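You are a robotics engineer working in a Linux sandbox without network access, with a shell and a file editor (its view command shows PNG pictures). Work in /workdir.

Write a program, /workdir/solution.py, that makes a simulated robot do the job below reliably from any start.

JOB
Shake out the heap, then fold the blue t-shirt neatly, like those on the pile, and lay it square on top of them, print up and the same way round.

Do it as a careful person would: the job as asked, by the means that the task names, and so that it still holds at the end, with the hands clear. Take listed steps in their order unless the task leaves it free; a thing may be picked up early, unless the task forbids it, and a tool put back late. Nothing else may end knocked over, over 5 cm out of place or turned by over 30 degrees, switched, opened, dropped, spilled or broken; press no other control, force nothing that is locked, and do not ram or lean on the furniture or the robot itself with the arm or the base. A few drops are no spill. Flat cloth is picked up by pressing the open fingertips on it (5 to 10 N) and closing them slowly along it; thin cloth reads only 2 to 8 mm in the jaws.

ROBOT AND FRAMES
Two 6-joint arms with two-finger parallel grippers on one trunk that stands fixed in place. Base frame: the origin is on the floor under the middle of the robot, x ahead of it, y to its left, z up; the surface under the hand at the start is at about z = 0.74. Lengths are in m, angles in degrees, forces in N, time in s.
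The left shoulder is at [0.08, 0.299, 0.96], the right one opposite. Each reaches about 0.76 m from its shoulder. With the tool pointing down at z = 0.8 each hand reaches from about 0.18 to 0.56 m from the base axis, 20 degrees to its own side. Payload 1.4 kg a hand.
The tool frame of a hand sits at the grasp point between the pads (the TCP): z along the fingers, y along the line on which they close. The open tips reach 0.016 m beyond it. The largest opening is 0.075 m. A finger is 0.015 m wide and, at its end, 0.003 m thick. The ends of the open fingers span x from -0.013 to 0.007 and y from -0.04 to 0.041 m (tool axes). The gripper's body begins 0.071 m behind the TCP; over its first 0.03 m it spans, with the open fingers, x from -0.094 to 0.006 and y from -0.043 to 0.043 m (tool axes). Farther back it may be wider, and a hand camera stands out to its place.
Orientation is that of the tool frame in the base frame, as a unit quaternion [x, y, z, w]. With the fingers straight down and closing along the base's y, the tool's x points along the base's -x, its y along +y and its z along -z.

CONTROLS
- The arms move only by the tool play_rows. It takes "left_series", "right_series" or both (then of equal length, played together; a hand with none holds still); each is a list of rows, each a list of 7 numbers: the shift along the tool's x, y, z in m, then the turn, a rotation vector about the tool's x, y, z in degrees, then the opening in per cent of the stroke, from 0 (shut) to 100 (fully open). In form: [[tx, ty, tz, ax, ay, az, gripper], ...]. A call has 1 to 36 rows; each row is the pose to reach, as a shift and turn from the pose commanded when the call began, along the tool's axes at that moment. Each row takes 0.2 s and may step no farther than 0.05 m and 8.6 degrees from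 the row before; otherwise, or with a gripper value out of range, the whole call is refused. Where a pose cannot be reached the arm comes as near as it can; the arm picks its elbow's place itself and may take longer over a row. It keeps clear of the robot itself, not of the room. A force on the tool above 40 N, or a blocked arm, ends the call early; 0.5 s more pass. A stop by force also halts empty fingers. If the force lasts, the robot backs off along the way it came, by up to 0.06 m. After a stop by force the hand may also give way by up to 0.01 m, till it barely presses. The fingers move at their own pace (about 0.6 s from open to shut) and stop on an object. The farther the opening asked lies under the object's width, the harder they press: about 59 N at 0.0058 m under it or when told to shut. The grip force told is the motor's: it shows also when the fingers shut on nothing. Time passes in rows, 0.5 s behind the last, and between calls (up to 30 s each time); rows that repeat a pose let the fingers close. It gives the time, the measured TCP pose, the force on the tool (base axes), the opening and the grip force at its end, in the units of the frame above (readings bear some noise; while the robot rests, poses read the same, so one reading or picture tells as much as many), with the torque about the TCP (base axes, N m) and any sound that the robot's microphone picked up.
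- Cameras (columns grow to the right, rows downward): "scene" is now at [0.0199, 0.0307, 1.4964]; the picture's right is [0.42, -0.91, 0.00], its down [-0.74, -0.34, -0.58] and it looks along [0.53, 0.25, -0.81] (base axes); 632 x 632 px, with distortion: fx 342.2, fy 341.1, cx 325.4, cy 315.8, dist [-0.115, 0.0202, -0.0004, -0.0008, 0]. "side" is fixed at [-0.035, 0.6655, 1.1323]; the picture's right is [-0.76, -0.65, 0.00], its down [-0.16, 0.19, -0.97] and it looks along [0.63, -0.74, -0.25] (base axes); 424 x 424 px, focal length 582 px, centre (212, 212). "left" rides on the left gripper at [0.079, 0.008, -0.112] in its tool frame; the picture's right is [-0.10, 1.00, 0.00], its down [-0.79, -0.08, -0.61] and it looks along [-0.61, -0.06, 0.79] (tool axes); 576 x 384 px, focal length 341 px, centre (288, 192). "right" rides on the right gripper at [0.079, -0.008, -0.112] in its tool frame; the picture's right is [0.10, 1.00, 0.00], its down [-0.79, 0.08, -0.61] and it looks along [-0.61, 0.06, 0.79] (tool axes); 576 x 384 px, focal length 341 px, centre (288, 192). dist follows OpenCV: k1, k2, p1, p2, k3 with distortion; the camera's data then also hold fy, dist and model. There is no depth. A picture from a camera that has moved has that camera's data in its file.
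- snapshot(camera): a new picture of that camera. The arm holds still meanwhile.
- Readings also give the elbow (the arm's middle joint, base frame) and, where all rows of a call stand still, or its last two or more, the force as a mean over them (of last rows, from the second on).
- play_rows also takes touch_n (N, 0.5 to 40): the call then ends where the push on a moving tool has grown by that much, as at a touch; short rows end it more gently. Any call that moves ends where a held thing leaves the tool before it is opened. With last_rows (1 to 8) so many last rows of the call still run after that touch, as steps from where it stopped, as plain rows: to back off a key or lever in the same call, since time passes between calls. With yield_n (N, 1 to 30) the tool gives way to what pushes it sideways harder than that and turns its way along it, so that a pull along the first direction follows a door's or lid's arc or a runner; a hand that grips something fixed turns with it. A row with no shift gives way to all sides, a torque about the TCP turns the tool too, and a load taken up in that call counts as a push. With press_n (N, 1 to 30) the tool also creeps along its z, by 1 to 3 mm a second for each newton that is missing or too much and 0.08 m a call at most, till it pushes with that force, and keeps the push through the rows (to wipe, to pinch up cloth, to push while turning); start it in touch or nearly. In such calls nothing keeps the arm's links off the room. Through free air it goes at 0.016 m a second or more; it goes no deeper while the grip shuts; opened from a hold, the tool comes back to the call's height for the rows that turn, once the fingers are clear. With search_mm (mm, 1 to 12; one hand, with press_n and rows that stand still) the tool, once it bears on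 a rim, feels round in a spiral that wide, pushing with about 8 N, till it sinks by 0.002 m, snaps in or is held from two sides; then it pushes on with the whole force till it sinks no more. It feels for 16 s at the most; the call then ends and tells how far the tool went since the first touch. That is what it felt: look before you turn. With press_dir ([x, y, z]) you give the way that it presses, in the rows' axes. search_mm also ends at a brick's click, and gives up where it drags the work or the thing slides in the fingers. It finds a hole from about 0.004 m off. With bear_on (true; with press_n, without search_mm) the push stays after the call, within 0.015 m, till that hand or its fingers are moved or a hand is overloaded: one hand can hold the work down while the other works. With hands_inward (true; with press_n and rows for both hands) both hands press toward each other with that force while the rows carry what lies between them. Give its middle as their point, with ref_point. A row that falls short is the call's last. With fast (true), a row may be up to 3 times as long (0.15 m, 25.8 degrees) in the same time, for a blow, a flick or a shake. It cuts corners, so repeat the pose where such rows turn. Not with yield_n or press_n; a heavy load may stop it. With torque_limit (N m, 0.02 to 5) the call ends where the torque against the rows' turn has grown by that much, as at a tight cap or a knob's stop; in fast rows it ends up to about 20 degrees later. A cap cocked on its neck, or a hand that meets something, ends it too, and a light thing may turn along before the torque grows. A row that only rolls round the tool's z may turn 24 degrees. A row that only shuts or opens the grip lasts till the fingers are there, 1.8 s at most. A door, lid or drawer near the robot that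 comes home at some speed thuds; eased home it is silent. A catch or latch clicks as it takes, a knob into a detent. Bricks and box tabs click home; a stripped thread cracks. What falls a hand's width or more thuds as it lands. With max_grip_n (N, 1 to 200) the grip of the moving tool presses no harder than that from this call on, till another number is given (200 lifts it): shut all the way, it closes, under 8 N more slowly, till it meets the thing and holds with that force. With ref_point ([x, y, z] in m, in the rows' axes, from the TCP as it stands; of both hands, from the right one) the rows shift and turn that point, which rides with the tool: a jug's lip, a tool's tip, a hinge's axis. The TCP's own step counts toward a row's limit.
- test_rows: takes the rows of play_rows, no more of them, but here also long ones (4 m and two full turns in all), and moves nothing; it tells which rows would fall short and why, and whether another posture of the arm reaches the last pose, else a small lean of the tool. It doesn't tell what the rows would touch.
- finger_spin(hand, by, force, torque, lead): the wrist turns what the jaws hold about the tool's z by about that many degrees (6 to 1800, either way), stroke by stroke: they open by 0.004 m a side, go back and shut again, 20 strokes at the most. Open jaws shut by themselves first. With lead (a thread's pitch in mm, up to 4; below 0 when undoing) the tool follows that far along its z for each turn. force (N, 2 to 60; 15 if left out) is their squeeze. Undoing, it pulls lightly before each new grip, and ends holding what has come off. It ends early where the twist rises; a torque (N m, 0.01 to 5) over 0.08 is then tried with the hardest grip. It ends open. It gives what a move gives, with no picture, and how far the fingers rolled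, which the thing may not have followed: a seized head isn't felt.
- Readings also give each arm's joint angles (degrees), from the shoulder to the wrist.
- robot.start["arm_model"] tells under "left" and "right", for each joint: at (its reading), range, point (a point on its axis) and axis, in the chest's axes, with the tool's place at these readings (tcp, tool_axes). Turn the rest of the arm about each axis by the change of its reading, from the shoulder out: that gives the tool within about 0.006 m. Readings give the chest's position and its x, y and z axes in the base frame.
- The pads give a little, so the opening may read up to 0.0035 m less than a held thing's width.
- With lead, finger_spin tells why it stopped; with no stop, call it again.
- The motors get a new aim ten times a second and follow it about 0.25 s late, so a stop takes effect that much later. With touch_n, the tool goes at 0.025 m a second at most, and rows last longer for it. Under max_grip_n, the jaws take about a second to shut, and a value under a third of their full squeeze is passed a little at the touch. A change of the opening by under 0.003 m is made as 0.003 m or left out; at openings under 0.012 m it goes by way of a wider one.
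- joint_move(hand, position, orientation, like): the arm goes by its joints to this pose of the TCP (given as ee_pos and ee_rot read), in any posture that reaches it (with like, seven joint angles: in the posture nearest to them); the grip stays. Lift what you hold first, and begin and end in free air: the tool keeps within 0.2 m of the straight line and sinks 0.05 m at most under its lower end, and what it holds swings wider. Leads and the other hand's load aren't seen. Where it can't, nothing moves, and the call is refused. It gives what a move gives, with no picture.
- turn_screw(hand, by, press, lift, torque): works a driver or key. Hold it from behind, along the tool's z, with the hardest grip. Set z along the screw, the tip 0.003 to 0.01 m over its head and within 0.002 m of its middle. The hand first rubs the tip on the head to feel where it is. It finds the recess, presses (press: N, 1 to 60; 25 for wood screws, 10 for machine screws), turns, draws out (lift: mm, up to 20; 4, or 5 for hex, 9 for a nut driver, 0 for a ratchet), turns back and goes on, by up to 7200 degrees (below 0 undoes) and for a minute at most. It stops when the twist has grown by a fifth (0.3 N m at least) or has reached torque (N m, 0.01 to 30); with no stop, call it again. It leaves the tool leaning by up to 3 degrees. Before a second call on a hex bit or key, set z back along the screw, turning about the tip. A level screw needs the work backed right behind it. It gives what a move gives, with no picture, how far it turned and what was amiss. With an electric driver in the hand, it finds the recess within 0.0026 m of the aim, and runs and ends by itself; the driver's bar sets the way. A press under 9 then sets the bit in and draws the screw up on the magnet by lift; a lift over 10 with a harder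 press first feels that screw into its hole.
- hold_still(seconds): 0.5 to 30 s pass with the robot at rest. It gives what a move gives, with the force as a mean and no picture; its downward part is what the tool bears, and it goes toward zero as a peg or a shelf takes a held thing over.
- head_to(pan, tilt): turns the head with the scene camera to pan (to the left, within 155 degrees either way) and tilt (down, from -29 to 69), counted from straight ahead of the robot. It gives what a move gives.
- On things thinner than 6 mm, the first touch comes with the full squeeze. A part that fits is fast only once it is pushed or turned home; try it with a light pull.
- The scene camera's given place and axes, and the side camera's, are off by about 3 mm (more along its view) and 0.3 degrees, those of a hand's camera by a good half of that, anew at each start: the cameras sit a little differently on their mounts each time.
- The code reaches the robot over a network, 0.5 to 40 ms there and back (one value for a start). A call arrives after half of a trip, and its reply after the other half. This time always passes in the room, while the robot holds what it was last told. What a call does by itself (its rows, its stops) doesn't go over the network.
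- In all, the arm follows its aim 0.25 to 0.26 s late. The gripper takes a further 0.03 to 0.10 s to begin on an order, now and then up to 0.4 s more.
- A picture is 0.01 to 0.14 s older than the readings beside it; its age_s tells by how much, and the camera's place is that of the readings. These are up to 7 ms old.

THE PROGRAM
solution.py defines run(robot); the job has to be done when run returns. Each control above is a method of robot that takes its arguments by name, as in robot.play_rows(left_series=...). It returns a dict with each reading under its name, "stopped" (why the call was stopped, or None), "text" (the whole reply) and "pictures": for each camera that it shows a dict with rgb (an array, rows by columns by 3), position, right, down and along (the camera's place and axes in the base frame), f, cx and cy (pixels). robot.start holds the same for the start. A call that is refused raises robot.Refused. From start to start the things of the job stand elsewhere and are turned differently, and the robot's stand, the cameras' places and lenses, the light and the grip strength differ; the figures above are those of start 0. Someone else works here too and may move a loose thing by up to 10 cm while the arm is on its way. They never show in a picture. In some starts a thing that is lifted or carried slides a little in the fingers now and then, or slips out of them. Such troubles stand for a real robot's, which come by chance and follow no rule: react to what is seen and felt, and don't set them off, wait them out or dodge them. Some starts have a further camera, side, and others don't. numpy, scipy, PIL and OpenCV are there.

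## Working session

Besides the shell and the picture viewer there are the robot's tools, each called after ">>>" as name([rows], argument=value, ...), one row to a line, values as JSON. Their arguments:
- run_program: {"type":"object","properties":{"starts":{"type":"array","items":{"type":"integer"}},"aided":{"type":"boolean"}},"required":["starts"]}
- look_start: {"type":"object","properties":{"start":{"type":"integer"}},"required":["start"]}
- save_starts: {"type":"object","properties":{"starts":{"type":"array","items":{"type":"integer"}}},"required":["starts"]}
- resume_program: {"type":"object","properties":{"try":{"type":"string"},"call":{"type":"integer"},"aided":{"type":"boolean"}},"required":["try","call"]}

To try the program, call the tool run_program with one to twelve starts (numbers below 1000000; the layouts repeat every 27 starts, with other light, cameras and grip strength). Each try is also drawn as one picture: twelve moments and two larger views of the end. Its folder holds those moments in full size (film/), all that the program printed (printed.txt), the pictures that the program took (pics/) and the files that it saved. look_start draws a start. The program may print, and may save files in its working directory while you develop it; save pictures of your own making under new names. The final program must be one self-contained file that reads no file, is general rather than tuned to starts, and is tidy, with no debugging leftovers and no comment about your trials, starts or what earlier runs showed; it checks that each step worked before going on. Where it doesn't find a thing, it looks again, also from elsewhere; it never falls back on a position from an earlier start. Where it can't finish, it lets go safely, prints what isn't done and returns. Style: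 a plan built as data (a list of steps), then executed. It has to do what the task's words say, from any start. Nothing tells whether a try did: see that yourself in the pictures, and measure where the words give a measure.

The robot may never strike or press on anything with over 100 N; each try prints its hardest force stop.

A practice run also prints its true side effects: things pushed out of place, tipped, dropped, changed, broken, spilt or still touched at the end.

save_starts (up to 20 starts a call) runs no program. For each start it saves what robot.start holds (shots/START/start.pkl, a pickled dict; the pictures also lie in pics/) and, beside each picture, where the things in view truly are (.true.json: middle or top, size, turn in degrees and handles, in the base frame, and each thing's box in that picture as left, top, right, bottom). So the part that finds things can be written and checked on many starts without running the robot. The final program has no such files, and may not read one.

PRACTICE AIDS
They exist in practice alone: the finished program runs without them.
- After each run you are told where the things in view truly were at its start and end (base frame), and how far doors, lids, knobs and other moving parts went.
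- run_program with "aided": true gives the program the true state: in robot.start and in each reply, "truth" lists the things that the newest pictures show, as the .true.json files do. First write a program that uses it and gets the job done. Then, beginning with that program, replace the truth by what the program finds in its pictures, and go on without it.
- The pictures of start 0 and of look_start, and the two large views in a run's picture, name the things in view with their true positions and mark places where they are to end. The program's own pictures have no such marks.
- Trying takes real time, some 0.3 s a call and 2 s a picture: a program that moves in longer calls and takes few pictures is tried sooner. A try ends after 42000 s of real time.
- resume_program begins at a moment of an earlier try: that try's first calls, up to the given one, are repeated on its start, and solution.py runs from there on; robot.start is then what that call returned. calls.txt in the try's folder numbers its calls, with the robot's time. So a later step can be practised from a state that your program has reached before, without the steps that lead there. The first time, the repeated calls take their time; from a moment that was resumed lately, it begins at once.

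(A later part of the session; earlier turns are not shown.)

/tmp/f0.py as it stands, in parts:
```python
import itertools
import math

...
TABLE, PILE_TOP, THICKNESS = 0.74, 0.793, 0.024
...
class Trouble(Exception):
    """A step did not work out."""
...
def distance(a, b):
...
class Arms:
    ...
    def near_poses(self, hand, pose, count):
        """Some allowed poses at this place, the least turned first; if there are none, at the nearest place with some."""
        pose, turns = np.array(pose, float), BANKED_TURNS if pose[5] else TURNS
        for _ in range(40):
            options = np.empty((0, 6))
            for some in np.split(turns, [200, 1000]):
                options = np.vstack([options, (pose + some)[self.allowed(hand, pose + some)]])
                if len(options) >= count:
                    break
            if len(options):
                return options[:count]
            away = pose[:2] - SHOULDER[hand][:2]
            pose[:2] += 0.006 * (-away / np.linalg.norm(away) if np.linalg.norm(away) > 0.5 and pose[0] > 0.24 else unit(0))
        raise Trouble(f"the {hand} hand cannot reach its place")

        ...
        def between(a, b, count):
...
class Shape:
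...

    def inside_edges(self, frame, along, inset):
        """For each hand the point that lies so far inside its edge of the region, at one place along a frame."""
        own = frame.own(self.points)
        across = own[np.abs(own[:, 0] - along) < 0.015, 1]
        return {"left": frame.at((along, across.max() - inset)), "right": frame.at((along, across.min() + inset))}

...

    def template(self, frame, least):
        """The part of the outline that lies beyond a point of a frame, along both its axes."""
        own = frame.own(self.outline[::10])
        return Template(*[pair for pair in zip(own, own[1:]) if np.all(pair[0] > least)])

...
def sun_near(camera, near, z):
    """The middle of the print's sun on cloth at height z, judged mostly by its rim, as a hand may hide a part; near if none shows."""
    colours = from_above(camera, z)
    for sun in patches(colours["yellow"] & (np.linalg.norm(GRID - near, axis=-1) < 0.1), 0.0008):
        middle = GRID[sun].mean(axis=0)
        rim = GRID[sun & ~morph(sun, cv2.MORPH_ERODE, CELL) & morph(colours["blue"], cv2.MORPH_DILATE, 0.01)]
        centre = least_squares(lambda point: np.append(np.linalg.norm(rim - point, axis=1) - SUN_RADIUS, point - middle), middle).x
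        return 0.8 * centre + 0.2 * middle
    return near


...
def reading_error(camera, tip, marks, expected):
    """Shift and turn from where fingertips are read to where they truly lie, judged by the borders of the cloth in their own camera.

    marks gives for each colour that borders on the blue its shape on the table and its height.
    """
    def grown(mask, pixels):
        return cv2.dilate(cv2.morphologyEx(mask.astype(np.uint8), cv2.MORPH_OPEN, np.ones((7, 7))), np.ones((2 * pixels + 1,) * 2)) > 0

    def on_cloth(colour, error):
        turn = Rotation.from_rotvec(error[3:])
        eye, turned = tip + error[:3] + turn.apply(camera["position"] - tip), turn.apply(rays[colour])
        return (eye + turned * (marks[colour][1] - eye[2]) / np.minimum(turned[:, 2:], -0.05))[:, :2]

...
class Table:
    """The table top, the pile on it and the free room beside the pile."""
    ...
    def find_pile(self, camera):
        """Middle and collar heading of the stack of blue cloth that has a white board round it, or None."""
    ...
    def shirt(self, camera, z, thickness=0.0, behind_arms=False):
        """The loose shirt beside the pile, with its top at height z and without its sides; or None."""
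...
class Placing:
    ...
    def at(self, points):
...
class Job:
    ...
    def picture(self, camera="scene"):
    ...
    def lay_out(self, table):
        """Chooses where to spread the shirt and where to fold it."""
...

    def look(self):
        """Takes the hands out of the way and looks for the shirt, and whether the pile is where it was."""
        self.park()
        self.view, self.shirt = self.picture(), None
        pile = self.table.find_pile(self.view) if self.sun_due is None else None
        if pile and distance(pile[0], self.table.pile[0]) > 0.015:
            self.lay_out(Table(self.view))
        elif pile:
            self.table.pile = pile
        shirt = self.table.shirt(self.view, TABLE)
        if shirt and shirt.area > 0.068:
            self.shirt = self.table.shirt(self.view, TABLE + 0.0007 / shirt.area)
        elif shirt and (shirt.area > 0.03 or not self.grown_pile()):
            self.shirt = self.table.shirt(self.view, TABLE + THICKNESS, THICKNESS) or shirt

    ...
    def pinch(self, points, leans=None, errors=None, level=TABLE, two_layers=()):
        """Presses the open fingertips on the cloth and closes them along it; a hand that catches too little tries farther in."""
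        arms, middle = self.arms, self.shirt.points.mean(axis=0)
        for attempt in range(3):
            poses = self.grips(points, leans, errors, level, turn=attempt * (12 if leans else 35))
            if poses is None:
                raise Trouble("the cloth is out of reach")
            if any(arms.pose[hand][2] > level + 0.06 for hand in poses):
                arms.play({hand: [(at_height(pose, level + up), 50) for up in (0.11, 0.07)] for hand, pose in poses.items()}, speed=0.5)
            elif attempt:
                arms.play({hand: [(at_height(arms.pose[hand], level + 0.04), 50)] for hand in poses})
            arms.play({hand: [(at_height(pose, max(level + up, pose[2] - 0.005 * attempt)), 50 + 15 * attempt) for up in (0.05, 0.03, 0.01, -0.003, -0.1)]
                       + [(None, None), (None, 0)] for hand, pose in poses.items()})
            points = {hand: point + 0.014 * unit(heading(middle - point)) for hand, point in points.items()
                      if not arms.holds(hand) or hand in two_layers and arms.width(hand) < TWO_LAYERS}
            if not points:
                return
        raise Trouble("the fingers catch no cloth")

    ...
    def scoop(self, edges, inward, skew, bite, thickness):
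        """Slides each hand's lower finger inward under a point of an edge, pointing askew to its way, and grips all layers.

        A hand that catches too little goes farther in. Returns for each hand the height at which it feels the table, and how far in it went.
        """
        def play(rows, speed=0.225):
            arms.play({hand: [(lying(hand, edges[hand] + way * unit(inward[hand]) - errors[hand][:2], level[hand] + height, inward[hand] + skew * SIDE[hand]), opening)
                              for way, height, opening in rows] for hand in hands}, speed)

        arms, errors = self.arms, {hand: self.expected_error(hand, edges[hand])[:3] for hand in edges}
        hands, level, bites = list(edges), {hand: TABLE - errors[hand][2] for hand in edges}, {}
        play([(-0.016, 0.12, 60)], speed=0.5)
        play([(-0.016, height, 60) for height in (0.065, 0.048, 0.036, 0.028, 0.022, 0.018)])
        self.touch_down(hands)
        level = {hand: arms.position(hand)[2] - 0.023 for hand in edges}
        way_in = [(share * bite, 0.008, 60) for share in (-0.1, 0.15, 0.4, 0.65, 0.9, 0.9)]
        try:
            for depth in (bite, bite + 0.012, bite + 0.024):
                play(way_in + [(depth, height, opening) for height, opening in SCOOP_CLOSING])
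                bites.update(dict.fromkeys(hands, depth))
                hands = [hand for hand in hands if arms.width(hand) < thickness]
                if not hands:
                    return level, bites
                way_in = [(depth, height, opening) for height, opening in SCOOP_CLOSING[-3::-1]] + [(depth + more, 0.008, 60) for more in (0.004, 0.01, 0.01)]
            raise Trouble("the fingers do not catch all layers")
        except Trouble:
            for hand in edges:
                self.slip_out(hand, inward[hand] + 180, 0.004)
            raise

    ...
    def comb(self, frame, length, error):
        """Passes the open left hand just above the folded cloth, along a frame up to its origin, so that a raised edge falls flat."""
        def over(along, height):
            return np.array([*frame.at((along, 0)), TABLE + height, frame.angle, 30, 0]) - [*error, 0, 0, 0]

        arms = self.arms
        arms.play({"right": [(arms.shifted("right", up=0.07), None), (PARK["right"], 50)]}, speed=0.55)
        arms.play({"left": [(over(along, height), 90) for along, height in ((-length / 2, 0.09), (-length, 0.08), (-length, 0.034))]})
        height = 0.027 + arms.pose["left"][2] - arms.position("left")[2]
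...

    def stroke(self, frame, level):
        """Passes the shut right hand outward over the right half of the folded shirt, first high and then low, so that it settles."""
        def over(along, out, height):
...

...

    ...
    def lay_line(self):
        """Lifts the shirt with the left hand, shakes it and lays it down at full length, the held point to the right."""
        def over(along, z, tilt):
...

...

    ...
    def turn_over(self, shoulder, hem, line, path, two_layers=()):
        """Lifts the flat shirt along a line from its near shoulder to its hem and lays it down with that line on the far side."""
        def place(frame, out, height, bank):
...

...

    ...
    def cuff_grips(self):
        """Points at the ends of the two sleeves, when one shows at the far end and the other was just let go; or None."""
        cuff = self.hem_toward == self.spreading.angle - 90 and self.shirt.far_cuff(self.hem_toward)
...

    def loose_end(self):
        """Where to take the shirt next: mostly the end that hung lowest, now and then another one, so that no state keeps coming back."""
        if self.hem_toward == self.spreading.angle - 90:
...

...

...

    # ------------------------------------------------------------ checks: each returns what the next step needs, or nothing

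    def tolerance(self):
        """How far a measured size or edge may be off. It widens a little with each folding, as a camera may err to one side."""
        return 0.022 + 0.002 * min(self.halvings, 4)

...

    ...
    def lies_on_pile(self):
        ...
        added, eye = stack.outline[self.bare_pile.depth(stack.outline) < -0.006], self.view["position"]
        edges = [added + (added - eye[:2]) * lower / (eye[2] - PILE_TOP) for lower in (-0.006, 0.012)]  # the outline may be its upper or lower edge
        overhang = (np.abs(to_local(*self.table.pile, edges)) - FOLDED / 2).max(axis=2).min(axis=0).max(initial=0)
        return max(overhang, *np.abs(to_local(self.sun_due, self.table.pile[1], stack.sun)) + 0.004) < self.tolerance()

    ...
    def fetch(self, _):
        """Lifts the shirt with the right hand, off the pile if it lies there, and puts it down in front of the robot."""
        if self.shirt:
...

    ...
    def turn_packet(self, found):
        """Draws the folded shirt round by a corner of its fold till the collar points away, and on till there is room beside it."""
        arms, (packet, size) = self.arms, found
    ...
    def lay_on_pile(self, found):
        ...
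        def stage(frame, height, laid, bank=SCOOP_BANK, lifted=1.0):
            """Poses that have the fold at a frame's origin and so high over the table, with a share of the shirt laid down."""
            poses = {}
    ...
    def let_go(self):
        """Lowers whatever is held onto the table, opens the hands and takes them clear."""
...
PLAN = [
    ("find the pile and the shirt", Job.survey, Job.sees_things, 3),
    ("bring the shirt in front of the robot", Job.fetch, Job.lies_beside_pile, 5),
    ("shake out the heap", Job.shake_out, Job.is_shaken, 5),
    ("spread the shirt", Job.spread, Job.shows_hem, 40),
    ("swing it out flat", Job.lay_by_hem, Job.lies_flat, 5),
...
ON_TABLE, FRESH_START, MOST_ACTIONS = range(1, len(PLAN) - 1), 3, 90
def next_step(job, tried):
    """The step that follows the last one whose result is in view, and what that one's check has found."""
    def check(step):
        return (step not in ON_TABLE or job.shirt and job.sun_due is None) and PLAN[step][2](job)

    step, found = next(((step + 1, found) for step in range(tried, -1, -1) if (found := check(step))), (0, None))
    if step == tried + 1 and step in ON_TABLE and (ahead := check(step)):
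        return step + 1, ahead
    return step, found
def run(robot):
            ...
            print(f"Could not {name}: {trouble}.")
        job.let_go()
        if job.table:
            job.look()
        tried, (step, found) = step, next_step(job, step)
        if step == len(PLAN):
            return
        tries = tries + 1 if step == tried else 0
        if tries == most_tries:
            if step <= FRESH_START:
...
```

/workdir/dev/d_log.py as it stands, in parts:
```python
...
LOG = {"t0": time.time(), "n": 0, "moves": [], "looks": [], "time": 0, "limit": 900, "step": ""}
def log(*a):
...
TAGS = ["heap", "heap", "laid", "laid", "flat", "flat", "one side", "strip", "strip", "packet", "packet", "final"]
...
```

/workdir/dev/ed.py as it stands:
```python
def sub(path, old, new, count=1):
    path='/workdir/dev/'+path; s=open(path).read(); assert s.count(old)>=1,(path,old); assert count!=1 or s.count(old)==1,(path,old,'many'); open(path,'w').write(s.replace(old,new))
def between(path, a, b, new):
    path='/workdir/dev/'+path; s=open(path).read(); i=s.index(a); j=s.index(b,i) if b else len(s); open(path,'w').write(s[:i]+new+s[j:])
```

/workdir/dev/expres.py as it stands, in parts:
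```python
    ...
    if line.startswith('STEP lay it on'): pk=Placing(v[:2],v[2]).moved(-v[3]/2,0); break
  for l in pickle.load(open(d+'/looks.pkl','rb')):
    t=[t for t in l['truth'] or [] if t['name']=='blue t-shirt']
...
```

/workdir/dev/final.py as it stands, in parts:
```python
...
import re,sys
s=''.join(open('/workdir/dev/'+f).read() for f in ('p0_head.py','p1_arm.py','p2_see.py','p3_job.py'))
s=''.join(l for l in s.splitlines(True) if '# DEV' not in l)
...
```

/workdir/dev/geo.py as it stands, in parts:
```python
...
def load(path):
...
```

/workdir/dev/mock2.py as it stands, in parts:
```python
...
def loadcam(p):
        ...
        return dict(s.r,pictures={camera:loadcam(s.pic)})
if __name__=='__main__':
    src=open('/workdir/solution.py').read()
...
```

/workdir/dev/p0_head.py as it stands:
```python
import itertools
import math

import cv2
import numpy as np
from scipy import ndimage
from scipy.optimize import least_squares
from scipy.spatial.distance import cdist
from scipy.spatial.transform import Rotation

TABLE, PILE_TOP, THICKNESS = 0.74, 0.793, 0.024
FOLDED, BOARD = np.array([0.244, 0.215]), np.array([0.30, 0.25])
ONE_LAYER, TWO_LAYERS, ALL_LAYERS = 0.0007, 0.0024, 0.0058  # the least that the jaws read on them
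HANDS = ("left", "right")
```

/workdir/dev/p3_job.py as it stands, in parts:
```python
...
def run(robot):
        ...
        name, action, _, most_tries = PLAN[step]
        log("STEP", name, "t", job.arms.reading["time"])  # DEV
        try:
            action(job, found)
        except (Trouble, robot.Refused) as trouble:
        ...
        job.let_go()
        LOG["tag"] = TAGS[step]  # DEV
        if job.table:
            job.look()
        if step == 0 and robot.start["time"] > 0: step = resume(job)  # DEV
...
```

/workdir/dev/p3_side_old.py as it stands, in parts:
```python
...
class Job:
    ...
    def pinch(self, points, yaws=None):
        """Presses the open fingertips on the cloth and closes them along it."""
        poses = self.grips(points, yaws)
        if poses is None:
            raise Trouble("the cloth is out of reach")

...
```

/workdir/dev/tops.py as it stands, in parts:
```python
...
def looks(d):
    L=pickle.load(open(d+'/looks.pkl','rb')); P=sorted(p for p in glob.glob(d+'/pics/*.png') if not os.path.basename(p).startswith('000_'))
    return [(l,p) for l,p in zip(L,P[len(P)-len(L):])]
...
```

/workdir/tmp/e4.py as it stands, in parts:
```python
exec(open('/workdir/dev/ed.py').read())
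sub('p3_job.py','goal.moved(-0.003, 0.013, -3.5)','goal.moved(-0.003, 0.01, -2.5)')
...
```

```bash
cd /workdir && cp dev/p3_job.py dev/p3_059_old.py && cp dev/p2_see.py dev/p2_059_old.py && cp dev/p1_arm.py dev/p1_059_old.py && python3 - <<'EOF'
exec(open('/workdir/dev/ed.py').read())
sub('p0_head.py','import itertools\n','''"""Shakes out a t-shirt, folds it like those on the pile and lays it square on top of them.

PLAN, at the end of this file, lists the steps. After each step the hands move clear and the head camera checks its
result; the work then goes on from the last step whose result is in view, so that what went amiss is done again.
"""

import itertools
''')
sub('p1_arm.py','"""Some allowed poses at this place, the least turned first; if there are none, at the nearest place with some."""',
 '"""Some allowed poses at this place, or else at the nearest place that has any; the least turned first."""')
sub('p2_see.py','''    """The middle of the print's sun on cloth at height z, judged mostly by its rim, as a hand may hide a part; near if none shows."""''',
'''    """The middle of the print's sun on cloth at height z; near if none shows.

    It is judged mostly by its rim, as a hand may hide a part of it.
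    """''')
sub('p2_see.py','''    """Shift and turn from where fingertips are read to where they truly lie, judged by the borders of the cloth in their own camera.

    marks gives for each colour that borders on the blue its shape on the table and its height.
''','''    """Shift and turn from where fingertips are read to where they truly lie, judged by their own camera.

    marks gives, for each colour that borders on the blue cloth, its shape on the table and its height.
''')
sub('p3_job.py','''        """Presses the open fingertips on the cloth and closes them along it; a hand that catches too little tries farther in."""''',
'''        """Presses the open fingertips on the cloth and closes them along it.

        A hand that catches too little tries farther in.
        """''')
sub('p3_job.py','''        """Slides each hand's lower finger inward under a point of an edge, pointing askew to its way, and grips all layers.

        A hand that catches too little goes farther in. Returns for each hand the height at which it feels the table, and how far in it went.
''','''        """Slides each hand's lower finger under a point of an edge, pointing askew to its way, and grips all layers.

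        A hand that catches too little goes farther in.
        Returns for each hand the height at which it feels the table, and how far in it went.
''')
sub('p3_job.py','"""Passes the open left hand just above the folded cloth, along a frame up to its origin, so that a raised edge falls flat."""',
 '''"""Passes the open left hand just above the cloth, up to a frame's origin, so that a raised edge falls flat."""''')
sub('p3_job.py','"""Passes the shut right hand outward over the right half of the folded shirt, first high and then low, so that it settles."""',
 '"""Settles the right half of the folded shirt: the shut right hand passes outward over it, high and then low."""')
sub('p3_job.py','"""Lifts the shirt with the left hand, shakes it and lays it down at full length, the held point to the right."""',
 '"""Lifts the shirt with the left hand, shakes it and lays it down at full length, from left to right."""')
sub('p3_job.py','"""Lifts the flat shirt along a line from its near shoulder to its hem and lays it down with that line on the far side."""',
 '"""Lifts the flat shirt along a line from its near shoulder to its hem and lays that line on the far side."""')
sub('p3_job.py','"""Points at the ends of the two sleeves, when one shows at the far end and the other was just let go; or None."""',
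 '"""Points in the two cuffs, when one shows at the far end and the other was just let go; or None."""')
sub('p3_job.py','"""Where to take the shirt next: mostly the end that hung lowest, now and then another one, so that no state keeps coming back."""',
 '''"""Where to take the shirt next.

        Mostly that is the end that hung lowest; now and then another one, so that no tangle keeps coming back.
        """''')
sub('p3_job.py','    # ------------------------------------------------------------ checks: each returns what the next step needs, or nothing\n',
 '    # ------------------------------------------------------------ checks\n    # Each check returns what the next step needs, or nothing.\n')
sub('p3_job.py','"""How far a measured size or edge may be off. It widens a little with each folding, as a camera may err to one side."""',
 '"""How far a measured size or edge may be off. It widens with each folding, as a camera may err to one side."""')
sub('p3_job.py','''        edges = [added + (added - eye[:2]) * lower / (eye[2] - PILE_TOP) for lower in (-0.006, 0.012)]  # the outline may be its upper or lower edge
''','''        # The outline in view may be the upper or the lower edge of the added cloth.
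        edges = [added + (added - eye[:2]) * lower / (eye[2] - PILE_TOP) for lower in (-0.006, 0.012)]
''')
sub('p3_job.py','"""Lifts the shirt with the right hand, off the pile if it lies there, and puts it down in front of the robot."""',
 '"""Lifts the shirt with the right hand, off the pile if it lies there, and puts it in front of the robot."""')
sub('p3_job.py','"""Draws the folded shirt round by a corner of its fold till the collar points away, and on till there is room beside it."""',
 '"""Draws the folded shirt round by a corner till the collar points away and there is room beside it."""')
sub('p3_job.py','''"""Poses that have the fold at a frame's origin and so high over the table, with a share of the shirt laid down."""''',
 '''"""Poses that have the fold so high over a frame's origin, with a share of the shirt laid down."""''')
EOF
python3 dev/final.py /tmp/f0.py; awk 'length>120 {print NR": "$0}' /tmp/f0.py | grep '"""\|#'
```

```text
(no output)
```

```bash
cd /workdir && cat dev/d_log.py dev/d_resume.py dev/d_tail.py && sed -n 80,140p dev/mock2.py
```

```text
import time, pickle, json, traceback
np.set_printoptions(precision=3, suppress=True, linewidth=200, legacy="1.25")
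LOG = {"t0": time.time(), "n": 0, "moves": [], "looks": [], "time": 0, "limit": 900, "step": ""}
def log(*a):
    if a[0] == "STEP": LOG["step"] = a[1]; LOG["fresh"] = 1
    with open("log.txt", "a") as f: print(*a, file=f)
class TimeUp(Exception): pass
class Counting:
    def __init__(s, r): s._r = r; s.start = r.start; s.Refused = r.Refused
    def __getattr__(s, name):
        def f(**kw):
            early = LOG["step"].startswith(("shake", "spread", "bring"))
            if LOG["time"] > LOG["limit"] + (0 if early else 60 if LOG["step"].startswith(("swing", "turn it on")) else 250) and LOG.pop("fresh", 0): raise TimeUp()
            LOG["fresh"] = 0
            o = getattr(s._r, name)(**kw); LOG["n"] += 1; LOG["last"] = o; LOG["time"] = o.get("time", LOG["time"])
            if name == "joint_move": log("  #%d joint_move" % LOG["n"], o["time"])
            return o
        return f
def log_move(arms, paths, chunk):
    r = arms.reading
    s = f"  #{LOG['n']} t={r['time']} real={time.time()-LOG['t0']:.0f} rows={len(chunk)}" + (f" STOP={r['stopped']}" if r['stopped'] else "")
    gap = min(arm_gaps(row.get('left', arms.pose['left'])[None, :6], row.get('right', arms.pose['right'])[None, :6])[0, 0] for row in chunk)
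    if gap < 0.06: s += f" gap={gap:.3f}"
    for h in paths:
        s += f"\n      {h[0]} {arms.pose[h][:3]} y{arms.pose[h][3]:.0f} t{arms.pose[h][4]:.0f} b{arms.pose[h][5]:.0f} err={((arms.position(h)-arms.pose[h][:3])*1000).round().astype(int)} F={np.round(r[h+'_wrist_force']).astype(int)} w={arms.width(h)*1000:.1f}"
    extra = [l for l in r['text'].split('\n') if not l.startswith(('left_', 'right_', 'time', 'chest', 'head', 'left joints allow', 'right joints allow'))]
    if extra: s += f"\n      TEXT {extra}"
    log(s)
    LOG["moves"].append(dict(n=LOG['n'], rows=chunk, r={k: v for k, v in r.items() if k not in ('pictures', 'arm_model')}))
    pickle.dump(LOG["moves"], open("moves.pkl", "wb"))
TAGS = ["heap", "heap", "laid", "laid", "flat", "flat", "one side", "strip", "strip", "packet", "packet", "final"]
def log_look(reply, tag=""):
    tag = tag or LOG["tag"]
    t = [t for t in reply.get("truth", []) if t["name"] == "blue t-shirt"]
    log(f"  #{LOG['n']} LOOK {tag}", *([{k: v for k, v in t[0].items() if k not in ("name", "corners")}] if t else []))
    LOG["looks"].append(dict(n=LOG['n'], tag=tag, truth=reply.get("truth"), r={k: v for k, v in reply.items() if k not in ('pictures', 'text', 'arm_model', 'truth')}))
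    pickle.dump(LOG["looks"], open("looks.pkl", "wb"))




def resume(job):
    LOG["limit"] = job.arms.reading["time"]; LOG["resumed"] = 1
    job.hem_toward, job.shaken, job.layings = job.flat.angle, True, 1
    for hand in HANDS: job.errors_seen[hand] += [np.array(e) for e in SEEN[hand]]
    job.arms.opening = dict.fromkeys(HANDS, 50.0)
    return len(PLAN) - 2


_run = run
def inspect(job):
    LOG["fresh"] = 0
    c = job.table.pile[0]; d = unit(heading(c - SHOULDER["left"][:2]))
    job.carry([{"left": facing("left", c - 0.14 * d, z, 50)} for z in (0.95, 0.87, 0.87, 0.87)], speed=0.5)
    job.picture("inspect", "left"); job.park()
def run(robot):
    try: _run(robot); inspect(LOG["job"])
    except TimeUp: log("TIME UP")
    except Exception: log(traceback.format_exc()); print("CRASH")
    log("END", LOG["time"])
                job.lay_by_hem({'left':job.spreading.at((0.4,0.27)),'right':job.spreading.at((0.1,0.27))}); job.park()
            step('hem1',hem1); step('swing',lambda:job.lay_by_hem(job.shows_hem())); step('back',lambda:job.turn_on_back(job.lies_flat()))
        synth(full,job.flat,True); job.layings=1
        step('far',lambda:job.fold_far_side(job.lies_on_back()))
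        synth([(0.02,0),(0,0.057),(0.018,0.103),(0.47,0.103)]+[(a,-b) for a,b in half[::-1]],job.face_down,False); step('near',lambda:job.fold_near_side(job.has_one_side_in()))
        st_=job.strip.moved(job.strip.own(job.face_down.origin)[0],0)
        rect=[(0.01,0.1),(0.47,0.1),(0.47,-0.1),(0.01,-0.1)]
        synth(rect,st_,False); step('closer',lambda:job.draw_closer(job.is_strip()))
        st_=g['Placing'](st_.at((0.39,0)),st_.angle+6).moved(-0.39,0)
        synth(rect,st_,False); step('half',lambda:job.fold_in_half(job.is_strip()))
        synth([(0,0.1),(0.24,0.1),(0.24,-0.1),(0,-0.1)],g['Placing'](st_.at((0.42,0)),st_.angle+180)); step('turn',lambda:job.turn_packet(job.is_packet()))
        pv=st_.at((0.28,-0.115)); tn=g['PACKET_HEADING']-st_.angle
        synth([(0,0.1),(0.24,0.1),(0.24,-0.1),(0,-0.1)],g['Placing'](g['to_base'](pv,tn,st_.at((0.42,0))-pv),st_.angle+180+tn)); step('pile',lambda:job.lay_on_pile(job.packet_points_away()))
        print('LAYOUT',st,'flat',job.flat.origin.round(2),job.flat.angle,end=' ')
        print('down',job.face_down.origin.round(2),job.face_down.angle,'strip',job.strip.origin.round(2),job.strip.angle,'pile',job.table.pile[0].round(2),round(job.table.pile[1]))
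```

```bash
cd /workdir && python3 - <<'EOF'
exec(open('/workdir/dev/ed.py').read())
between('p2_see.py','    def inside_edges(self','    def template(self','''    def section(self, frame, axis, place, margin):
        """Where the region lies along one axis of a frame, close to one place on the other, given axis."""
        own = frame.own(self.points)
        values = own[np.abs(own[:, axis] - place) < margin, 1 - axis]
        if not len(values):
            raise Trouble("the shirt does not lie as it should")
        return values

    def inside_edges(self, frame, along, inset):
        """For each hand the point that lies so far inside its edge of the region, at one place along a frame."""
        across = self.section(frame, 0, along, 0.015)
        return {"left": frame.at((along, across.max() - inset)), "right": frame.at((along, across.min() + inset))}

    def inside_top(self, frame, out, inset):
        """The point that lies so far inside the region's upper end, at one place across a frame."""
        return frame.at((self.section(frame, 1, out, 0.004).min() + inset, out))

''')
between('p3_job.py','    def look(self):','        shirt = self.table.shirt(self.view, TABLE)\n        if shirt and shirt.area > 0.068','''    def look(self):
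        """Takes the hands out of the way and looks for the shirt, and whether the pile is where it was."""
        self.let_go()
        if not self.table:
            return
        self.view, self.shirt = self.picture(), None
        pile = self.table.find_pile(self.view) if self.sun_due is None else None
        if pile and distance(pile[0], self.table.pile[0]) > 0.015:
            with contextlib.suppress(Trouble):
                self.lay_out(Table(self.view))
        elif pile:
            self.table.pile = pile
''')
sub('p0_head.py','import itertools\n','import contextlib\nimport itertools\n')
sub('p3_job.py','''    def check(step):
        return (step not in ON_TABLE or job.shirt and job.sun_due is None) and PLAN[step][2](job)
''','''    def check(step):
        try:
            return (step not in ON_TABLE or job.shirt and job.sun_due is None) and PLAN[step][2](job)
        except Trouble:
            return None
''')
sub('p3_job.py','''        job.let_go()
        LOG["tag"] = TAGS[step]  # DEV
        if job.table:
            job.look()
''','''        LOG["tag"] = TAGS[step]  # DEV
        job.look()
''')
sub('p3_job.py','''        if step == len(PLAN):
            return
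''','''        if step == len(PLAN):
            print("The shirt lies folded on the pile.")
            return
''')
sub('p3_job.py','''        log("STEP", name, "t", job.arms.reading["time"])  # DEV
''','''        log("STEP", name, "t", job.arms.reading["time"])  # DEV
        print(f"{job.arms.reading['time']:.0f} s: {name}")
''')
EOF
python3 dev/final.py /tmp/f0.py; awk 'length>120 {print NR": "$0}' /tmp/f0.py | cut -c1-220
```

```text
61: HAND_POINTS = np.array([[0, 0, -0.016], [-0.02, 0, -0.061], [-0.042, 0, -0.106], [-0.044, 0, -0.146], [0.079, 0, -0.128]])
63: RADII_AT_PILE, RISES_AT_PILE = np.array([[0.04, 0.018]] * 6 + [[-1, 0], [0.018, 0.018], [0.062, 0], [0.06, 0], [0.034, 0.018]]).T
92:     return math.sqrt(yaw**2 + tilt**2 + bank**2 + max(0, *(-2 * yaw * tilt * math.sin(math.radians(pose[5])) for pose in (a, b))))
110:     joints = np.degrees(np.stack([swing, np.pi / 2 - upper, upper - fore, pitch + fore, np.pi / 2 + aside, roll], axis=-1))
114:     points = np.concatenate([SHOULDER[hand] + arm, poses[:, None, :3] + np.einsum("kj,nij->nki", HAND_POINTS, axes)], axis=1)
125: TURNS = np.array(sorted(((0, 0, 0, yaw, tilt, 0) for yaw in range(-120, 121, 6) for tilt in range(-120, 121, 3)), key=np.linalg.norm), float)
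126: BANKED_TURNS = np.array(sorted(itertools.product([0], [0], [0, 0.015, 0.03], *[range(-60, 61, 6)] * 3), key=lambda turn: math.hypot(1200 * turn[2], *turn[3:])))
148:         return self.reading[hand + "_ee_pos"] + Rotation.from_quat(self.reading[hand + "_ee_rot"]).apply([0, 0, FINGERTIP])
165:         self.reading = self.robot.joint_move(hand=hand, position=place.tolist(), orientation=Rotation.from_matrix(axes).as_quat().tolist())
173:         heights = points[..., 2] + (np.where(beside_pile[:, 6:7] < 0.015, PILE_TOP + 0.012, TABLE) - poses[:, 2:3]).clip(0)
175:         return ((spare > 0.006) & (np.abs(poses[:, 4] - 55) < 71) & (np.abs(poses[:, 5]) < 85) & np.all((joints > JOINT_LOW) & (joints < JOINT_HIGH), axis=1)
191:             pose[:2] += 0.006 * (-away / np.linalg.norm(away) if np.linalg.norm(away) > 0.5 and pose[0] > 0.24 else unit(0))
200:             left, right = (self.near_poses(hand, poses[hand][0], count)[::stride] if hand in wishes else poses[hand] for hand in HANDS)
212:             return max(1, *(math.ceil(max(distance(a[hand][:3], b[hand][:3]) / step, turn_between(a[hand], b[hand]) / turn) - 0.03)
224:             goal = {hand: np.append(rows[-1][hand][:6] if pose is None else pose, rows[-1][hand][6] if opening is None else opening)
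248:                 rows = self.rows_through({hand: [(row[hand][:6], row[hand][6]) for row in rows] for hand in paths}, *limits)
363:         return ndimage.map_coordinates(self.field, cells.reshape(-1, 2).T, order=1, mode="nearest").reshape(cells.shape[:-1])
384:         for k in np.flatnonzero((bulge == ndimage.maximum_filter1d(bulge, 25, mode="wrap")) & (bulge > 0.07) & (short < 0.04)):
395:         top = downs[-1] - 0.001 * (self.depth(frame.at(np.stack(np.meshgrid(downs, outs), axis=-1))) / CELL + 0.5).clip(0, 1).sum(axis=1)
397:         pairs = 0.8 * np.minimum(peaks[:, None], peaks) + 0.1 * (peaks[:, None] + peaks) - 8 * (outs - outs[:, None] - 0.103) ** 2
439:         letters = morph(colours["white"] & (self.field > 0.01) & ~morph(sun, cv2.MORPH_DILATE, 0.008), cv2.MORPH_OPEN, 0.003)
441:         self.marks = {colour: (Shape(part), z) for colour, part in (("green", mask), ("yellow", sun), ("white", letters)) if part.any()}
448:     return morph(colours["blue"] | (morph(colours["blue"] | ink, cv2.MORPH_CLOSE, 0.008) & morph(ink, cv2.MORPH_DILATE, 0.008)),
461:         centre = least_squares(lambda point: np.append(np.linalg.norm(rim - point, axis=1) - SUN_RADIUS, point - middle), middle).x
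480:         return cv2.dilate(cv2.morphologyEx(mask.astype(np.uint8), cv2.MORPH_OPEN, np.ones((7, 7))), np.ones((2 * pixels + 1,) * 2)) > 0
488:         gaps = np.concatenate([marks[colour][0].depth(on_cloth(colour, error)) / (slack - 0.002 / rays[colour][:, 2]) for colour in rays])
489:         return np.append(np.sign(gaps) * np.sqrt(np.log1p(gaps**2) * 60 / max(len(gaps), 150)), (error - expected) / usual)
491:     colours = colours_in(cv2.GaussianBlur(camera["rgb"].astype(np.float32), (0, 0), 1.2) * white_balance(camera), darkest=60)
495:         rows, columns = (a[::3] for a in np.nonzero(grown(colours[colour], 1) & ~grown(colours[colour], 0) & grown(colours["blue"], 10)))
496:         seen = camera["along"] + (np.outer(columns - camera["cx"], camera["right"]) + np.outer(rows - camera["cy"], camera["down"])) / camera["f"]
591:             return np.vstack([np.column_stack([places - to_base(0, turn, pivot), np.full(len(places), turn)]) for turn in turns])
597:                 trials = placings(to_base(best[:2], best[2], pivot) + 0.005 * size * (np.array(list(np.ndindex(3, 3))) - 1),
621:         return Placing(self.origin + share * (other.origin - self.origin), self.angle + share * (other.angle - self.angle), self.side)
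632: ONE_SIDE = Template([(LENGTH, -0.08), (LENGTH, 0.08)], [(0.45, CREASE), (0.04, CREASE)], [COLLAR, BACK_NECK, (0.0, -0.057)])
640: FLING = [(0.34, 0.54, 0), (0.22, 0.53, 0), (0.1, 0.53, 0), (0.1, 0.515, 0), (0.1, 0.43, 0.03), (0.165, 0.33, 0.16), (0.24, 0.26, 0.3),
641:          (0.3, 0.2, 0.44), (0.35, 0.145, 0.58), (0.39, 0.095, 0.72), (0.42, 0.055, 0.85), (0.44, 0.028, 0.95), (0.452, 0.012, 1)]
662:     return {hand: np.array([*points[hand], TABLE + np.broadcast_to(height, 2)[k], angle + 180 * k, 5, bank * (1 - 2 * k)]) for k, hand in enumerate(HANDS)}
681:         return np.stack([x + point[0] * cos - side * point[1] * sin, y + point[0] * sin + side * point[1] * cos], axis=-1)
722:             [(0.04, -0.152), (0.14, -0.18), (LENGTH + 0.015, -HALF_WIDTH), (LENGTH + 0.015, 0), (LENGTH, HALF_WIDTH), CUFF_TOP, CUFF_LOW],
723:             [("left", (0.44, 0.14), 0.685), ("right", (0.04, -0.12), 0.72), ("right", (0.46, -0.12), 0.5), ("right", (0.48, 0.19), 0.73)])
726:             [(0, -0.11), (LENGTH - 0.01, 0.17), (LENGTH - 0.01, 0.08), (LENGTH - 0.01, 0), (LENGTH - 0.01, -0.1), (0.13, -0.16)],
727:             [("right", (0.035, -0.08), 0.66), ("right", (0.45, 0.16), 0.69), ("left", (0.36, 0.075), 0.61), ("left", (0.14, -0.195), 0.6)])
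758:         out_of_reach = (np.linalg.norm(points - SHOULDER[hand][:2], axis=1) > PINCH_REACH + 0.01) | (points[:, 0] < 0.21)
766:             far, press = max(0.0, np.linalg.norm(away) - 0.42), np.interp(np.linalg.norm(away), (0.16, 0.3, 0.42, 0.72), (0.005, 0.012, 0.012, 0.03))
771:             wishes[hand][:4] -= [x, y, max(0.6 * z, -0.005), math.copysign(turn, wishes[hand][3] - heading(away) + SIDE[hand])]
780:         self.arms.play({hand: [(at_height(poses[hand], z + up), 50) for up in (0.06, 0.02, 0)] + [(None, None)] for hand in poses}, speed=0.5)
804:                 arms.play({hand: [(at_height(pose, level + up), 50) for up in (0.11, 0.07)] for hand, pose in poses.items()}, speed=0.5)
807:             arms.play({hand: [(at_height(pose, max(level + up, pose[2] - 0.005 * attempt)), 50 + 15 * attempt) for up in (0.05, 0.03, 0.01, -0.003, -0.1)]
827:             arms.play({hand: [(lying(hand, edges[hand] + way * unit(inward[hand]) - errors[hand][:2], level[hand] + height, inward[hand] + skew * SIDE[hand]), opening)
844:                 way_in = [(depth, height, opening) for height, opening in SCOOP_CLOSING[-3::-1]] + [(depth + more, 0.008, 60) for more in (0.004, 0.01, 0.01)]
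892:         arms.play({hand: [(None, 40)] + [(arms.shifted(hand, ahead * unit(angle), up), None) for ahead, up in way] for hand in HANDS})
901:         arms.play({"left": [(over(along, height), 90) for along, height in ((-length / 2, 0.09), (-length, 0.08), (-length, 0.034))]})
903:         arms.play({"left": [(over(along, height + up), None) for along, up in ((0.01 - length, 0), (0, 0), (0.004, 0.06))]}, speed=0.15)
916:             arms.play({"right": [over(along, -out, height) for out in (0.03, 0.06, 0.09, 0.12)] + [over(along, -0.13, 0.11)]}, speed=0.1)
920:         arms.play({hand: [(arms.shifted(hand, up=-0.09), None), (arms.pose[hand], None)] * 2 + [(None, None)] for hand in hands}, speed=0.65)
930:         self.carry([{hand: arms.pose[hand] + [*lag[hand], -drop, 0, 0, 0] for hand in HANDS} for drop in sorted({0, down})], speed=0.1)
948:             return {hand: facing(hand, self.spreading.at((along, out)), z, tilt) for hand, along in zip(HANDS, (start + span, start))}
965:         self.carry([across(0.44, hang + 0.06, 80), across(0.43, hang - 0.02, 75), across(0.0, TABLE + 0.145, 35), across(0.0, 0.752, 8)], speed=0.3)
972:             return {hand: facing(hand, to_base(self.flat.at((down, 0)), towards, (0, side * span / 2)), TABLE + height, tilt,
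985:         first, last = arms.resolved(place(*FLING[2][:2], 80))[0], arms.resolved(place(*FLING[-1][:2], yaws=untwisted))[0]
987:         self.carry([{hand: arms.shifted(hand, up=0.1) for hand in HANDS}] + [place(0.3, 0.54, 70, angle) for angle in turning]
998:             return along_crease({"left": frame.at((0.03, out)), "right": frame.at((0.03 + span, out))}, frame.angle, height, bank)
1001:         self.pinch_exactly({"left": self.spot("left", shoulder), "right": self.spot("right", hem)}, {"left": (angle, 5), "right": (angle + 180, 5)}, two_layers)
1016:         return points if all(distance(tips[hand], points[hand]) < 0.025 for hand in tips) and self.grips(points) else None
1033:         points = self.reachable({hand: self.shirt.tip_near(end + 0.2 * (end - np.mean(ends, axis=0))) for hand, end in zip(HANDS, ends)})
1045:         points = next(filter(None, (self.reachable({"left": self.shirt.tip_toward(self.spreading.angle + turn)}) for turn in turns)), None)
1050:         return {hand: self.shirt.inside_top(strip, strip.own(point)[1], 0.016) for hand, point in self.shirt.inside_edges(strip, 0.04, 0.022).items()}
1090:         worth_it = self.layings < 5 and self.shirt.area > 0.132 if self.hem_toward == self.flat.angle else self.layings < 2
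1104:         if collar is None or misfit > 0.007 or distance(body.own(shirt.sun), SUN) > 0.03 or distance(collar, shirt.sun) < 0.135:
1123:         return (strip, size[0]) if neat and shirt.sun is None and (collar is None or abs(strip.own(collar)[1]) < 0.028) else None
1127:         return found if found and distance(self.shoulders(found[0])["right"], SHOULDER["right"][:2]) < SHOULDER_REACH + 0.025 + 0.02 * self.draws else None
1136:         neat = np.all(np.abs(size - FOLDED) < self.tolerance()) and shirt.area > 0.86 * size.prod() and sticking_out < 0.015
1141:         return found if found and abs(found[0].angle - PACKET_HEADING) < 20 and self.way_to_room(found[0]) < 0.045 else None
1178:                    + [{"right": facing("right", self.spreading.at((along, 0.12)), z, tilt)} for along, z, tilt in ((0.1, 1.3, 80), (0.3, 1.25, 80), (0.3, 0.79, 10))], speed=0.3)
1186:         self.pinch({"left": self.spot("left", shirt.tip_toward(heading(SHOULDER["left"][:2] / 2 - shirt.points.mean(axis=0))))})
1199:             ends = {hand: self.spot(hand, self.shirt.tip_toward(self.spreading.angle + turn)) for hand, turn in zip(HANDS, (0, 180))}
1215:             return along_crease({hand: frame.at(own[k]) - errors[hand][:2] for k, hand in enumerate(HANDS)}, frame.angle, height, bank)
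1225:                     stage(goal, own, (0.1, 0.018), -10), stage(goal, own + [[0, 0.02], [0, 0]], (0.09, 0.018), -10)], speed=0.15)
1232:         self.carry([stage(body, (first + last) / 2 + cos * (first - last) / 2, 0.016 + np.array([1 if cos > 0 else sin, sin]) * (0.006 + 0.3 * (last - flat)[:, 1]), 12 * cos - 22)
1245:         pivot, point, shoulder = strip.at((length - 0.08, 0)), self.shirt.inside_edges(strip, 0.075, 0.01)["right"], self.shoulders(strip)["right"]
1263:         self.carry([{hand: at_height(poses[hand], TABLE + 0.022 - errors[hand][2]) for hand in HANDS} for poses in (arms.pose, first)], speed=0.15)
1269:         landing = {hand: hem.at((0.004 * SIDE[hand] - strip.own(shoulders[hand])[0], middle + SIDE[hand] * span / 2)) for hand in HANDS}
1270:         last = {hand: np.array([*landing[hand] - last_errors[hand][:2], 0, *leans[hand], bank]) for hand, bank in zip(HANDS, (0, 30))}
1271:         self.carry([{hand: at_height(first[hand] + share * (last[hand] - first[hand]), TABLE + height - last_errors[hand][2]) for hand in HANDS}
1272:                     for share, height in ((0.1, 0.1), (0.3, 0.16), (0.5, 0.17), (0.7, 0.135), (0.9, 0.07), (1, 0.022))], speed=0.2)
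1281:         self.scoop({"left": packet.at((-size[0] / 2, size[1] / 2 - 0.04))}, {"left": packet.angle + 15}, 0, 0.028, ONE_LAYER)
1283:         poses = [lying("left", to_base(pivot, share * turn, start - pivot), TABLE + 0.02, packet.angle + 15 + share * turn, SCOOP_BANK - 46 * share)
1286:         self.carry([{"left": pose} for pose in poses + [poses[-1] + [*way * unit(PACKET_HEADING + DRAG_HEADING), 0, 0, 0, 0]]], speed=0.15)
1304:                     poses[hand] = blend(poses[hand], facing(hand, point, z + 0.03 * laid, 80 - 20 * laid) + [0, 0, 0, 12 + curl / 2, 0, -1 - curl], lifted)
1314:         self.carry([{hand: at_height(arms.shifted(hand, (0.8 * bites[hand] - 0.012) * unit(start.angle + 90 * SIDE[hand])), felt[hand] + 0.016)
1319:         self.carry([stage(start, 0, laid, lifted=1 - laid) for laid in (1, 0.7, 0.4)] + [stage(start.moved(0.09, 0), rise + 0.03, 0)], speed=0.2)
1321:         self.carry([stage(start.moved(0.09, 0).toward(aim, share), rise + 0.03, 0) for share in (0.33, 0.67, 0.9, 1, 1)], speed=0.2)
1324:             self.carry([stage(aim, rise + 0.012 * laid, laid, SCOOP_BANK + 8 * laid) for laid in np.linspace(0, 1, 7)], speed=0.18)
1331:             self.carry([{hand: arms.shifted(hand, up=0.04) for hand in HANDS}] + [stage(aim, rise + 0.025, laid) for laid in (0.7, 0.4, 0.1)], speed=0.2)
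1335:             arms.play({"right": [(None, 70)] * 2 + [(facing("right", within_reach("right", arms.pose["right"][:2] + out * unit(goal.angle - 70), 0.775), PILE_TOP + up, 80), None)
1353:                     self.carry([{hand: facing(hand, self.spreading.at((0.4 if hand == "left" else 0.12, 0.1)), 0.78) for hand in holding}], speed=0.3)
```

```bash
cd /workdir && ls && ls tries | tail -14 && d=$(ls -d tries/*058* | head -1) && ls $d && ls $d/pics | head -12 && head -8 $d/calls.txt && python3 - <<'EOF'
import pickle,glob
d=sorted(glob.glob('/workdir/tries/*058*'))[0]
import os
for root,_,fs in os.walk(d):
    for f in fs:
        if f.endswith('.pkl'): print(os.path.join(root,f))
EOF
```

```text
dev
keep
pics
runs
shots
solution.py
start0
tmp
dev
keep
pics
runs
shots
solution.py
start0
tmpls: cannot access 'tries': No such file or directory
ls: cannot access 'tries/*058*': No such file or directory
ls: cannot access '/pics': No such file or directory
head: cannot open '/calls.txt' for reading: No such file or directory
```

```bash
cd /workdir && ls runs | tail -14; d=$(ls -d runs/*058* | head -1); find $d | head -20; ls $d/pics | wc -l; head -12 $d/calls.txt | cut -c1-200; cat $(ls $d/pics/*.json | head -1) | head -c 900; df -h /workdir | tail -1; nproc
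```

```text
056_start258
057_start256
058_start271
058_start276
058_start277
058_start280
058_start282
058_start284
058_start286
058_start288
058_start289
058_start290
058_start291
058_start294
runs/058_start271
runs/058_start271/log.txt
runs/058_start271/film
runs/058_start271/film/06_154s.png
runs/058_start271/film/02_52s.png
runs/058_start271/film/07_175s.png
runs/058_start271/film/10_262s.png
runs/058_start271/film/03_70s.png
runs/058_start271/film/11_281s.png
runs/058_start271/film/00_0s.png
runs/058_start271/film/09_231s.png
runs/058_start271/film/08_202s.png
runs/058_start271/film/05_118s.png
runs/058_start271/film/01_22s.png
runs/058_start271/film/04_93s.png
runs/058_start271/calls.txt
runs/058_start271/solution.py
runs/058_start271/printed.txt
runs/058_start271/moves.pkl
runs/058_start271/pics
118
1 1.6 s play_rows
2 2.4 s joint_move
3 3.1 s joint_move
4 4.5 s head_to
5 4.6 s snapshot
6 5.0 s snapshot
7 7.0 s play_rows
8 13.7 s play_rows
9 15.8 s play_rows
10 18.1 s play_rows
11 21.7 s play_rows
12 23.3 s play_rows
{"position": [0.2022, 0.4398, 1.0985], "right": [0.0873, 0.9962, 0.0031], "down": [0.7841, -0.0707, 0.6166], "along": [0.6145, -0.0514, -0.7873], "f": 340.7, "cx": 288.0, "cy": 192.0, "age_s": 0.024}/dev/vda        252G  8.9G   73G  11% /
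2
```

```bash
cd /workdir && ls runs/058_start271/pics | head -14; cat > dev/replay.py <<'EOF'
"""replay.py SOURCE RUN...: feeds a try's recorded replies to a program and stores the calls that it makes"""
import sys,pickle,glob,json,os,numpy as np,cv2,io,contextlib,time
sys.path.insert(0,'/workdir/dev')
from mock2 import loadcam
class Done(BaseException): pass
class Replay:
    class Refused(Exception): pass
    def __init__(s,d):
        st=int(d.split('start')[-1]); s.calls=[]
        s.start=pickle.load(open(f'/workdir/shots/{st if os.path.exists(f"/workdir/shots/{st}") else st%27}/start.pkl','rb'))
        moves={m['n']:m['r'] for m in pickle.load(open(d+'/moves.pkl','rb'))}
        looks=pickle.load(open(d+'/looks.pkl','rb'))
        pics=[p for p in sorted(glob.glob(d+'/pics/*.png')) if not os.path.basename(p).startswith('000')]
        assert len(pics)==len(looks),(len(pics),len(looks))
        looks={l['n']:(l['r'],p) for l,p in zip(looks,pics)}
        s.queue=[]
        for l in open(d+'/calls.txt'):
            n,kind=int(l.split()[0]),l.split()[3]
            s.queue.append(kind)
        # refused snapshots are not counted by the log
        s.moves=[moves[k] for k in sorted(moves)]; s.looks=[looks[k] for k in sorted(looks) if 'side' not in looks[k][1]]
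        s.order=[('play_rows' if k in moves else 'snapshot') for k in sorted([*moves,*(k for k in looks if 'side' not in looks[k][1])])]
        s.last=s.start
    def step(s,kind,kw):
        s.calls.append((kind,kw))
        if not s.order or s.order.pop(0)!=kind: raise Done()
    def play_rows(s,**kw):
        s.step('play_rows',kw); s.last=s.moves.pop(0); return s.last
    def snapshot(s,camera):
        s.step('snapshot',{}); r,p=s.looks.pop(0)
        if camera not in p: raise Done()
        return dict(r,pictures={camera:loadcam(p)})
    def joint_move(s,**kw): s.calls.append(('joint_move',kw)); return s.last
    def head_to(s,**kw): s.calls.append(('head_to',kw)); return s.last
def replay(src,d):
    g={}; exec(compile(open(src).read(),src,'exec'),g); r=Replay(d); out=io.StringIO(); end='returned'
    with contextlib.redirect_stdout(out):
        try: g['run'](r)
        except Done: end='diverged'
    return r.calls,end,len(r.order),out.getvalue()
if __name__=='__main__':
    src=sys.argv[1]
    for d in sys.argv[2:]:
        t=time.time(); calls,end,left,out=replay(src,d)
        pickle.dump(calls,open('/workdir/tmp/replay_%s_%s.pkl'%(os.path.basename(src)[:-3],os.path.basename(d)),'wb'))
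        print(d,len(calls),'calls',end,'left',left,'%.0fs'%(time.time()-t),out.strip().split('\n')[-1],flush=True)
EOF
cp /tmp/f0.py tmp/ref.py; python3 dev/replay.py tmp/ref.py runs/058_start271 runs/058_start276
```

```text
000_left.json
000_left.png
000_right.json
000_right.png
000_scene.json
000_scene.png
000_side.json
000_side.png
005_scene.json
005_scene.png
006_scene.json
006_scene.png
016_scene.json
016_scene.png
runs/058_start271 55 calls diverged left 107 2s 103 s: swing it out flat
runs/058_start276 47 calls diverged left 101 2s 76 s: swing it out flat
```

```bash
cd /workdir && python3 - <<'EOF'
exec(open('/workdir/dev/ed.py').read())
sub('replay.py','''    def play_rows(s,**kw):
''','''    def play_rows(s,**kw):
        while s.order and s.order[0]=='snapshot': s.order.pop(0); s.looks.pop(0)
''')
EOF
python3 dev/replay.py tmp/ref.py runs/058_* runs/047_*
```

```text
runs/058_start271 139 calls returned left 3 5s The shirt lies folded on the pile.
runs/058_start276 128 calls returned left 3 5s The shirt lies folded on the pile.
runs/058_start277 127 calls returned left 3 5s The shirt lies folded on the pile.
runs/058_start280 140 calls returned left 3 5s The shirt lies folded on the pile.
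runs/058_start282 455 calls returned left 3 19s The shirt lies folded on the pile.
runs/058_start284 133 calls returned left 3 5s The shirt lies folded on the pile.
runs/058_start286 136 calls returned left 3 6s The shirt lies folded on the pile.
runs/058_start288 115 calls returned left 3 5s The shirt lies folded on the pile.
runs/058_start289 136 calls returned left 3 5s The shirt lies folded on the pile.
runs/058_start290 388 calls returned left 3 15s The shirt lies folded on the pile.
runs/058_start291 126 calls returned left 3 5s The shirt lies folded on the pile.
runs/058_start294 136 calls returned left 3 5s The shirt lies folded on the pile.
runs/047_start243 369 calls returned left 3 15s The shirt lies folded on the pile.
runs/047_start245 156 calls diverged left 15 6s Could not lay it on the pile: the fingers do not catch all layers.
runs/047_start246 146 calls returned left 3 6s The shirt lies folded on the pile.
runs/047_start248 175 calls returned left 3 6s The shirt lies folded on the pile.
runs/047_start251 143 calls diverged left 0 6s 199 s: lay it on the pile
runs/047_start252 121 calls diverged left 27 5s Could not lay it on the pile: the fingers do not catch all layers.
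runs/047_start254 160 calls returned left 3 6s The shirt lies folded on the pile.
runs/047_start256 126 calls diverged left 57 6s 208 s: lay it on the pile
runs/047_start258 114 calls diverged left 51 5s 195 s: lay it on the pile
runs/047_start260 263 calls returned left 3 9s The shirt lies folded on the pile.
runs/047_start263 156 calls diverged left 248 6s Could not turn it round: stopped in row 6 (right hand): the force on the tool passed its limit at 40 N (the readings are from after the stop); the commanded pose is now the measured one.
runs/047_start268 159 calls diverged left 10 6s 224 s: lay it on the pile
```

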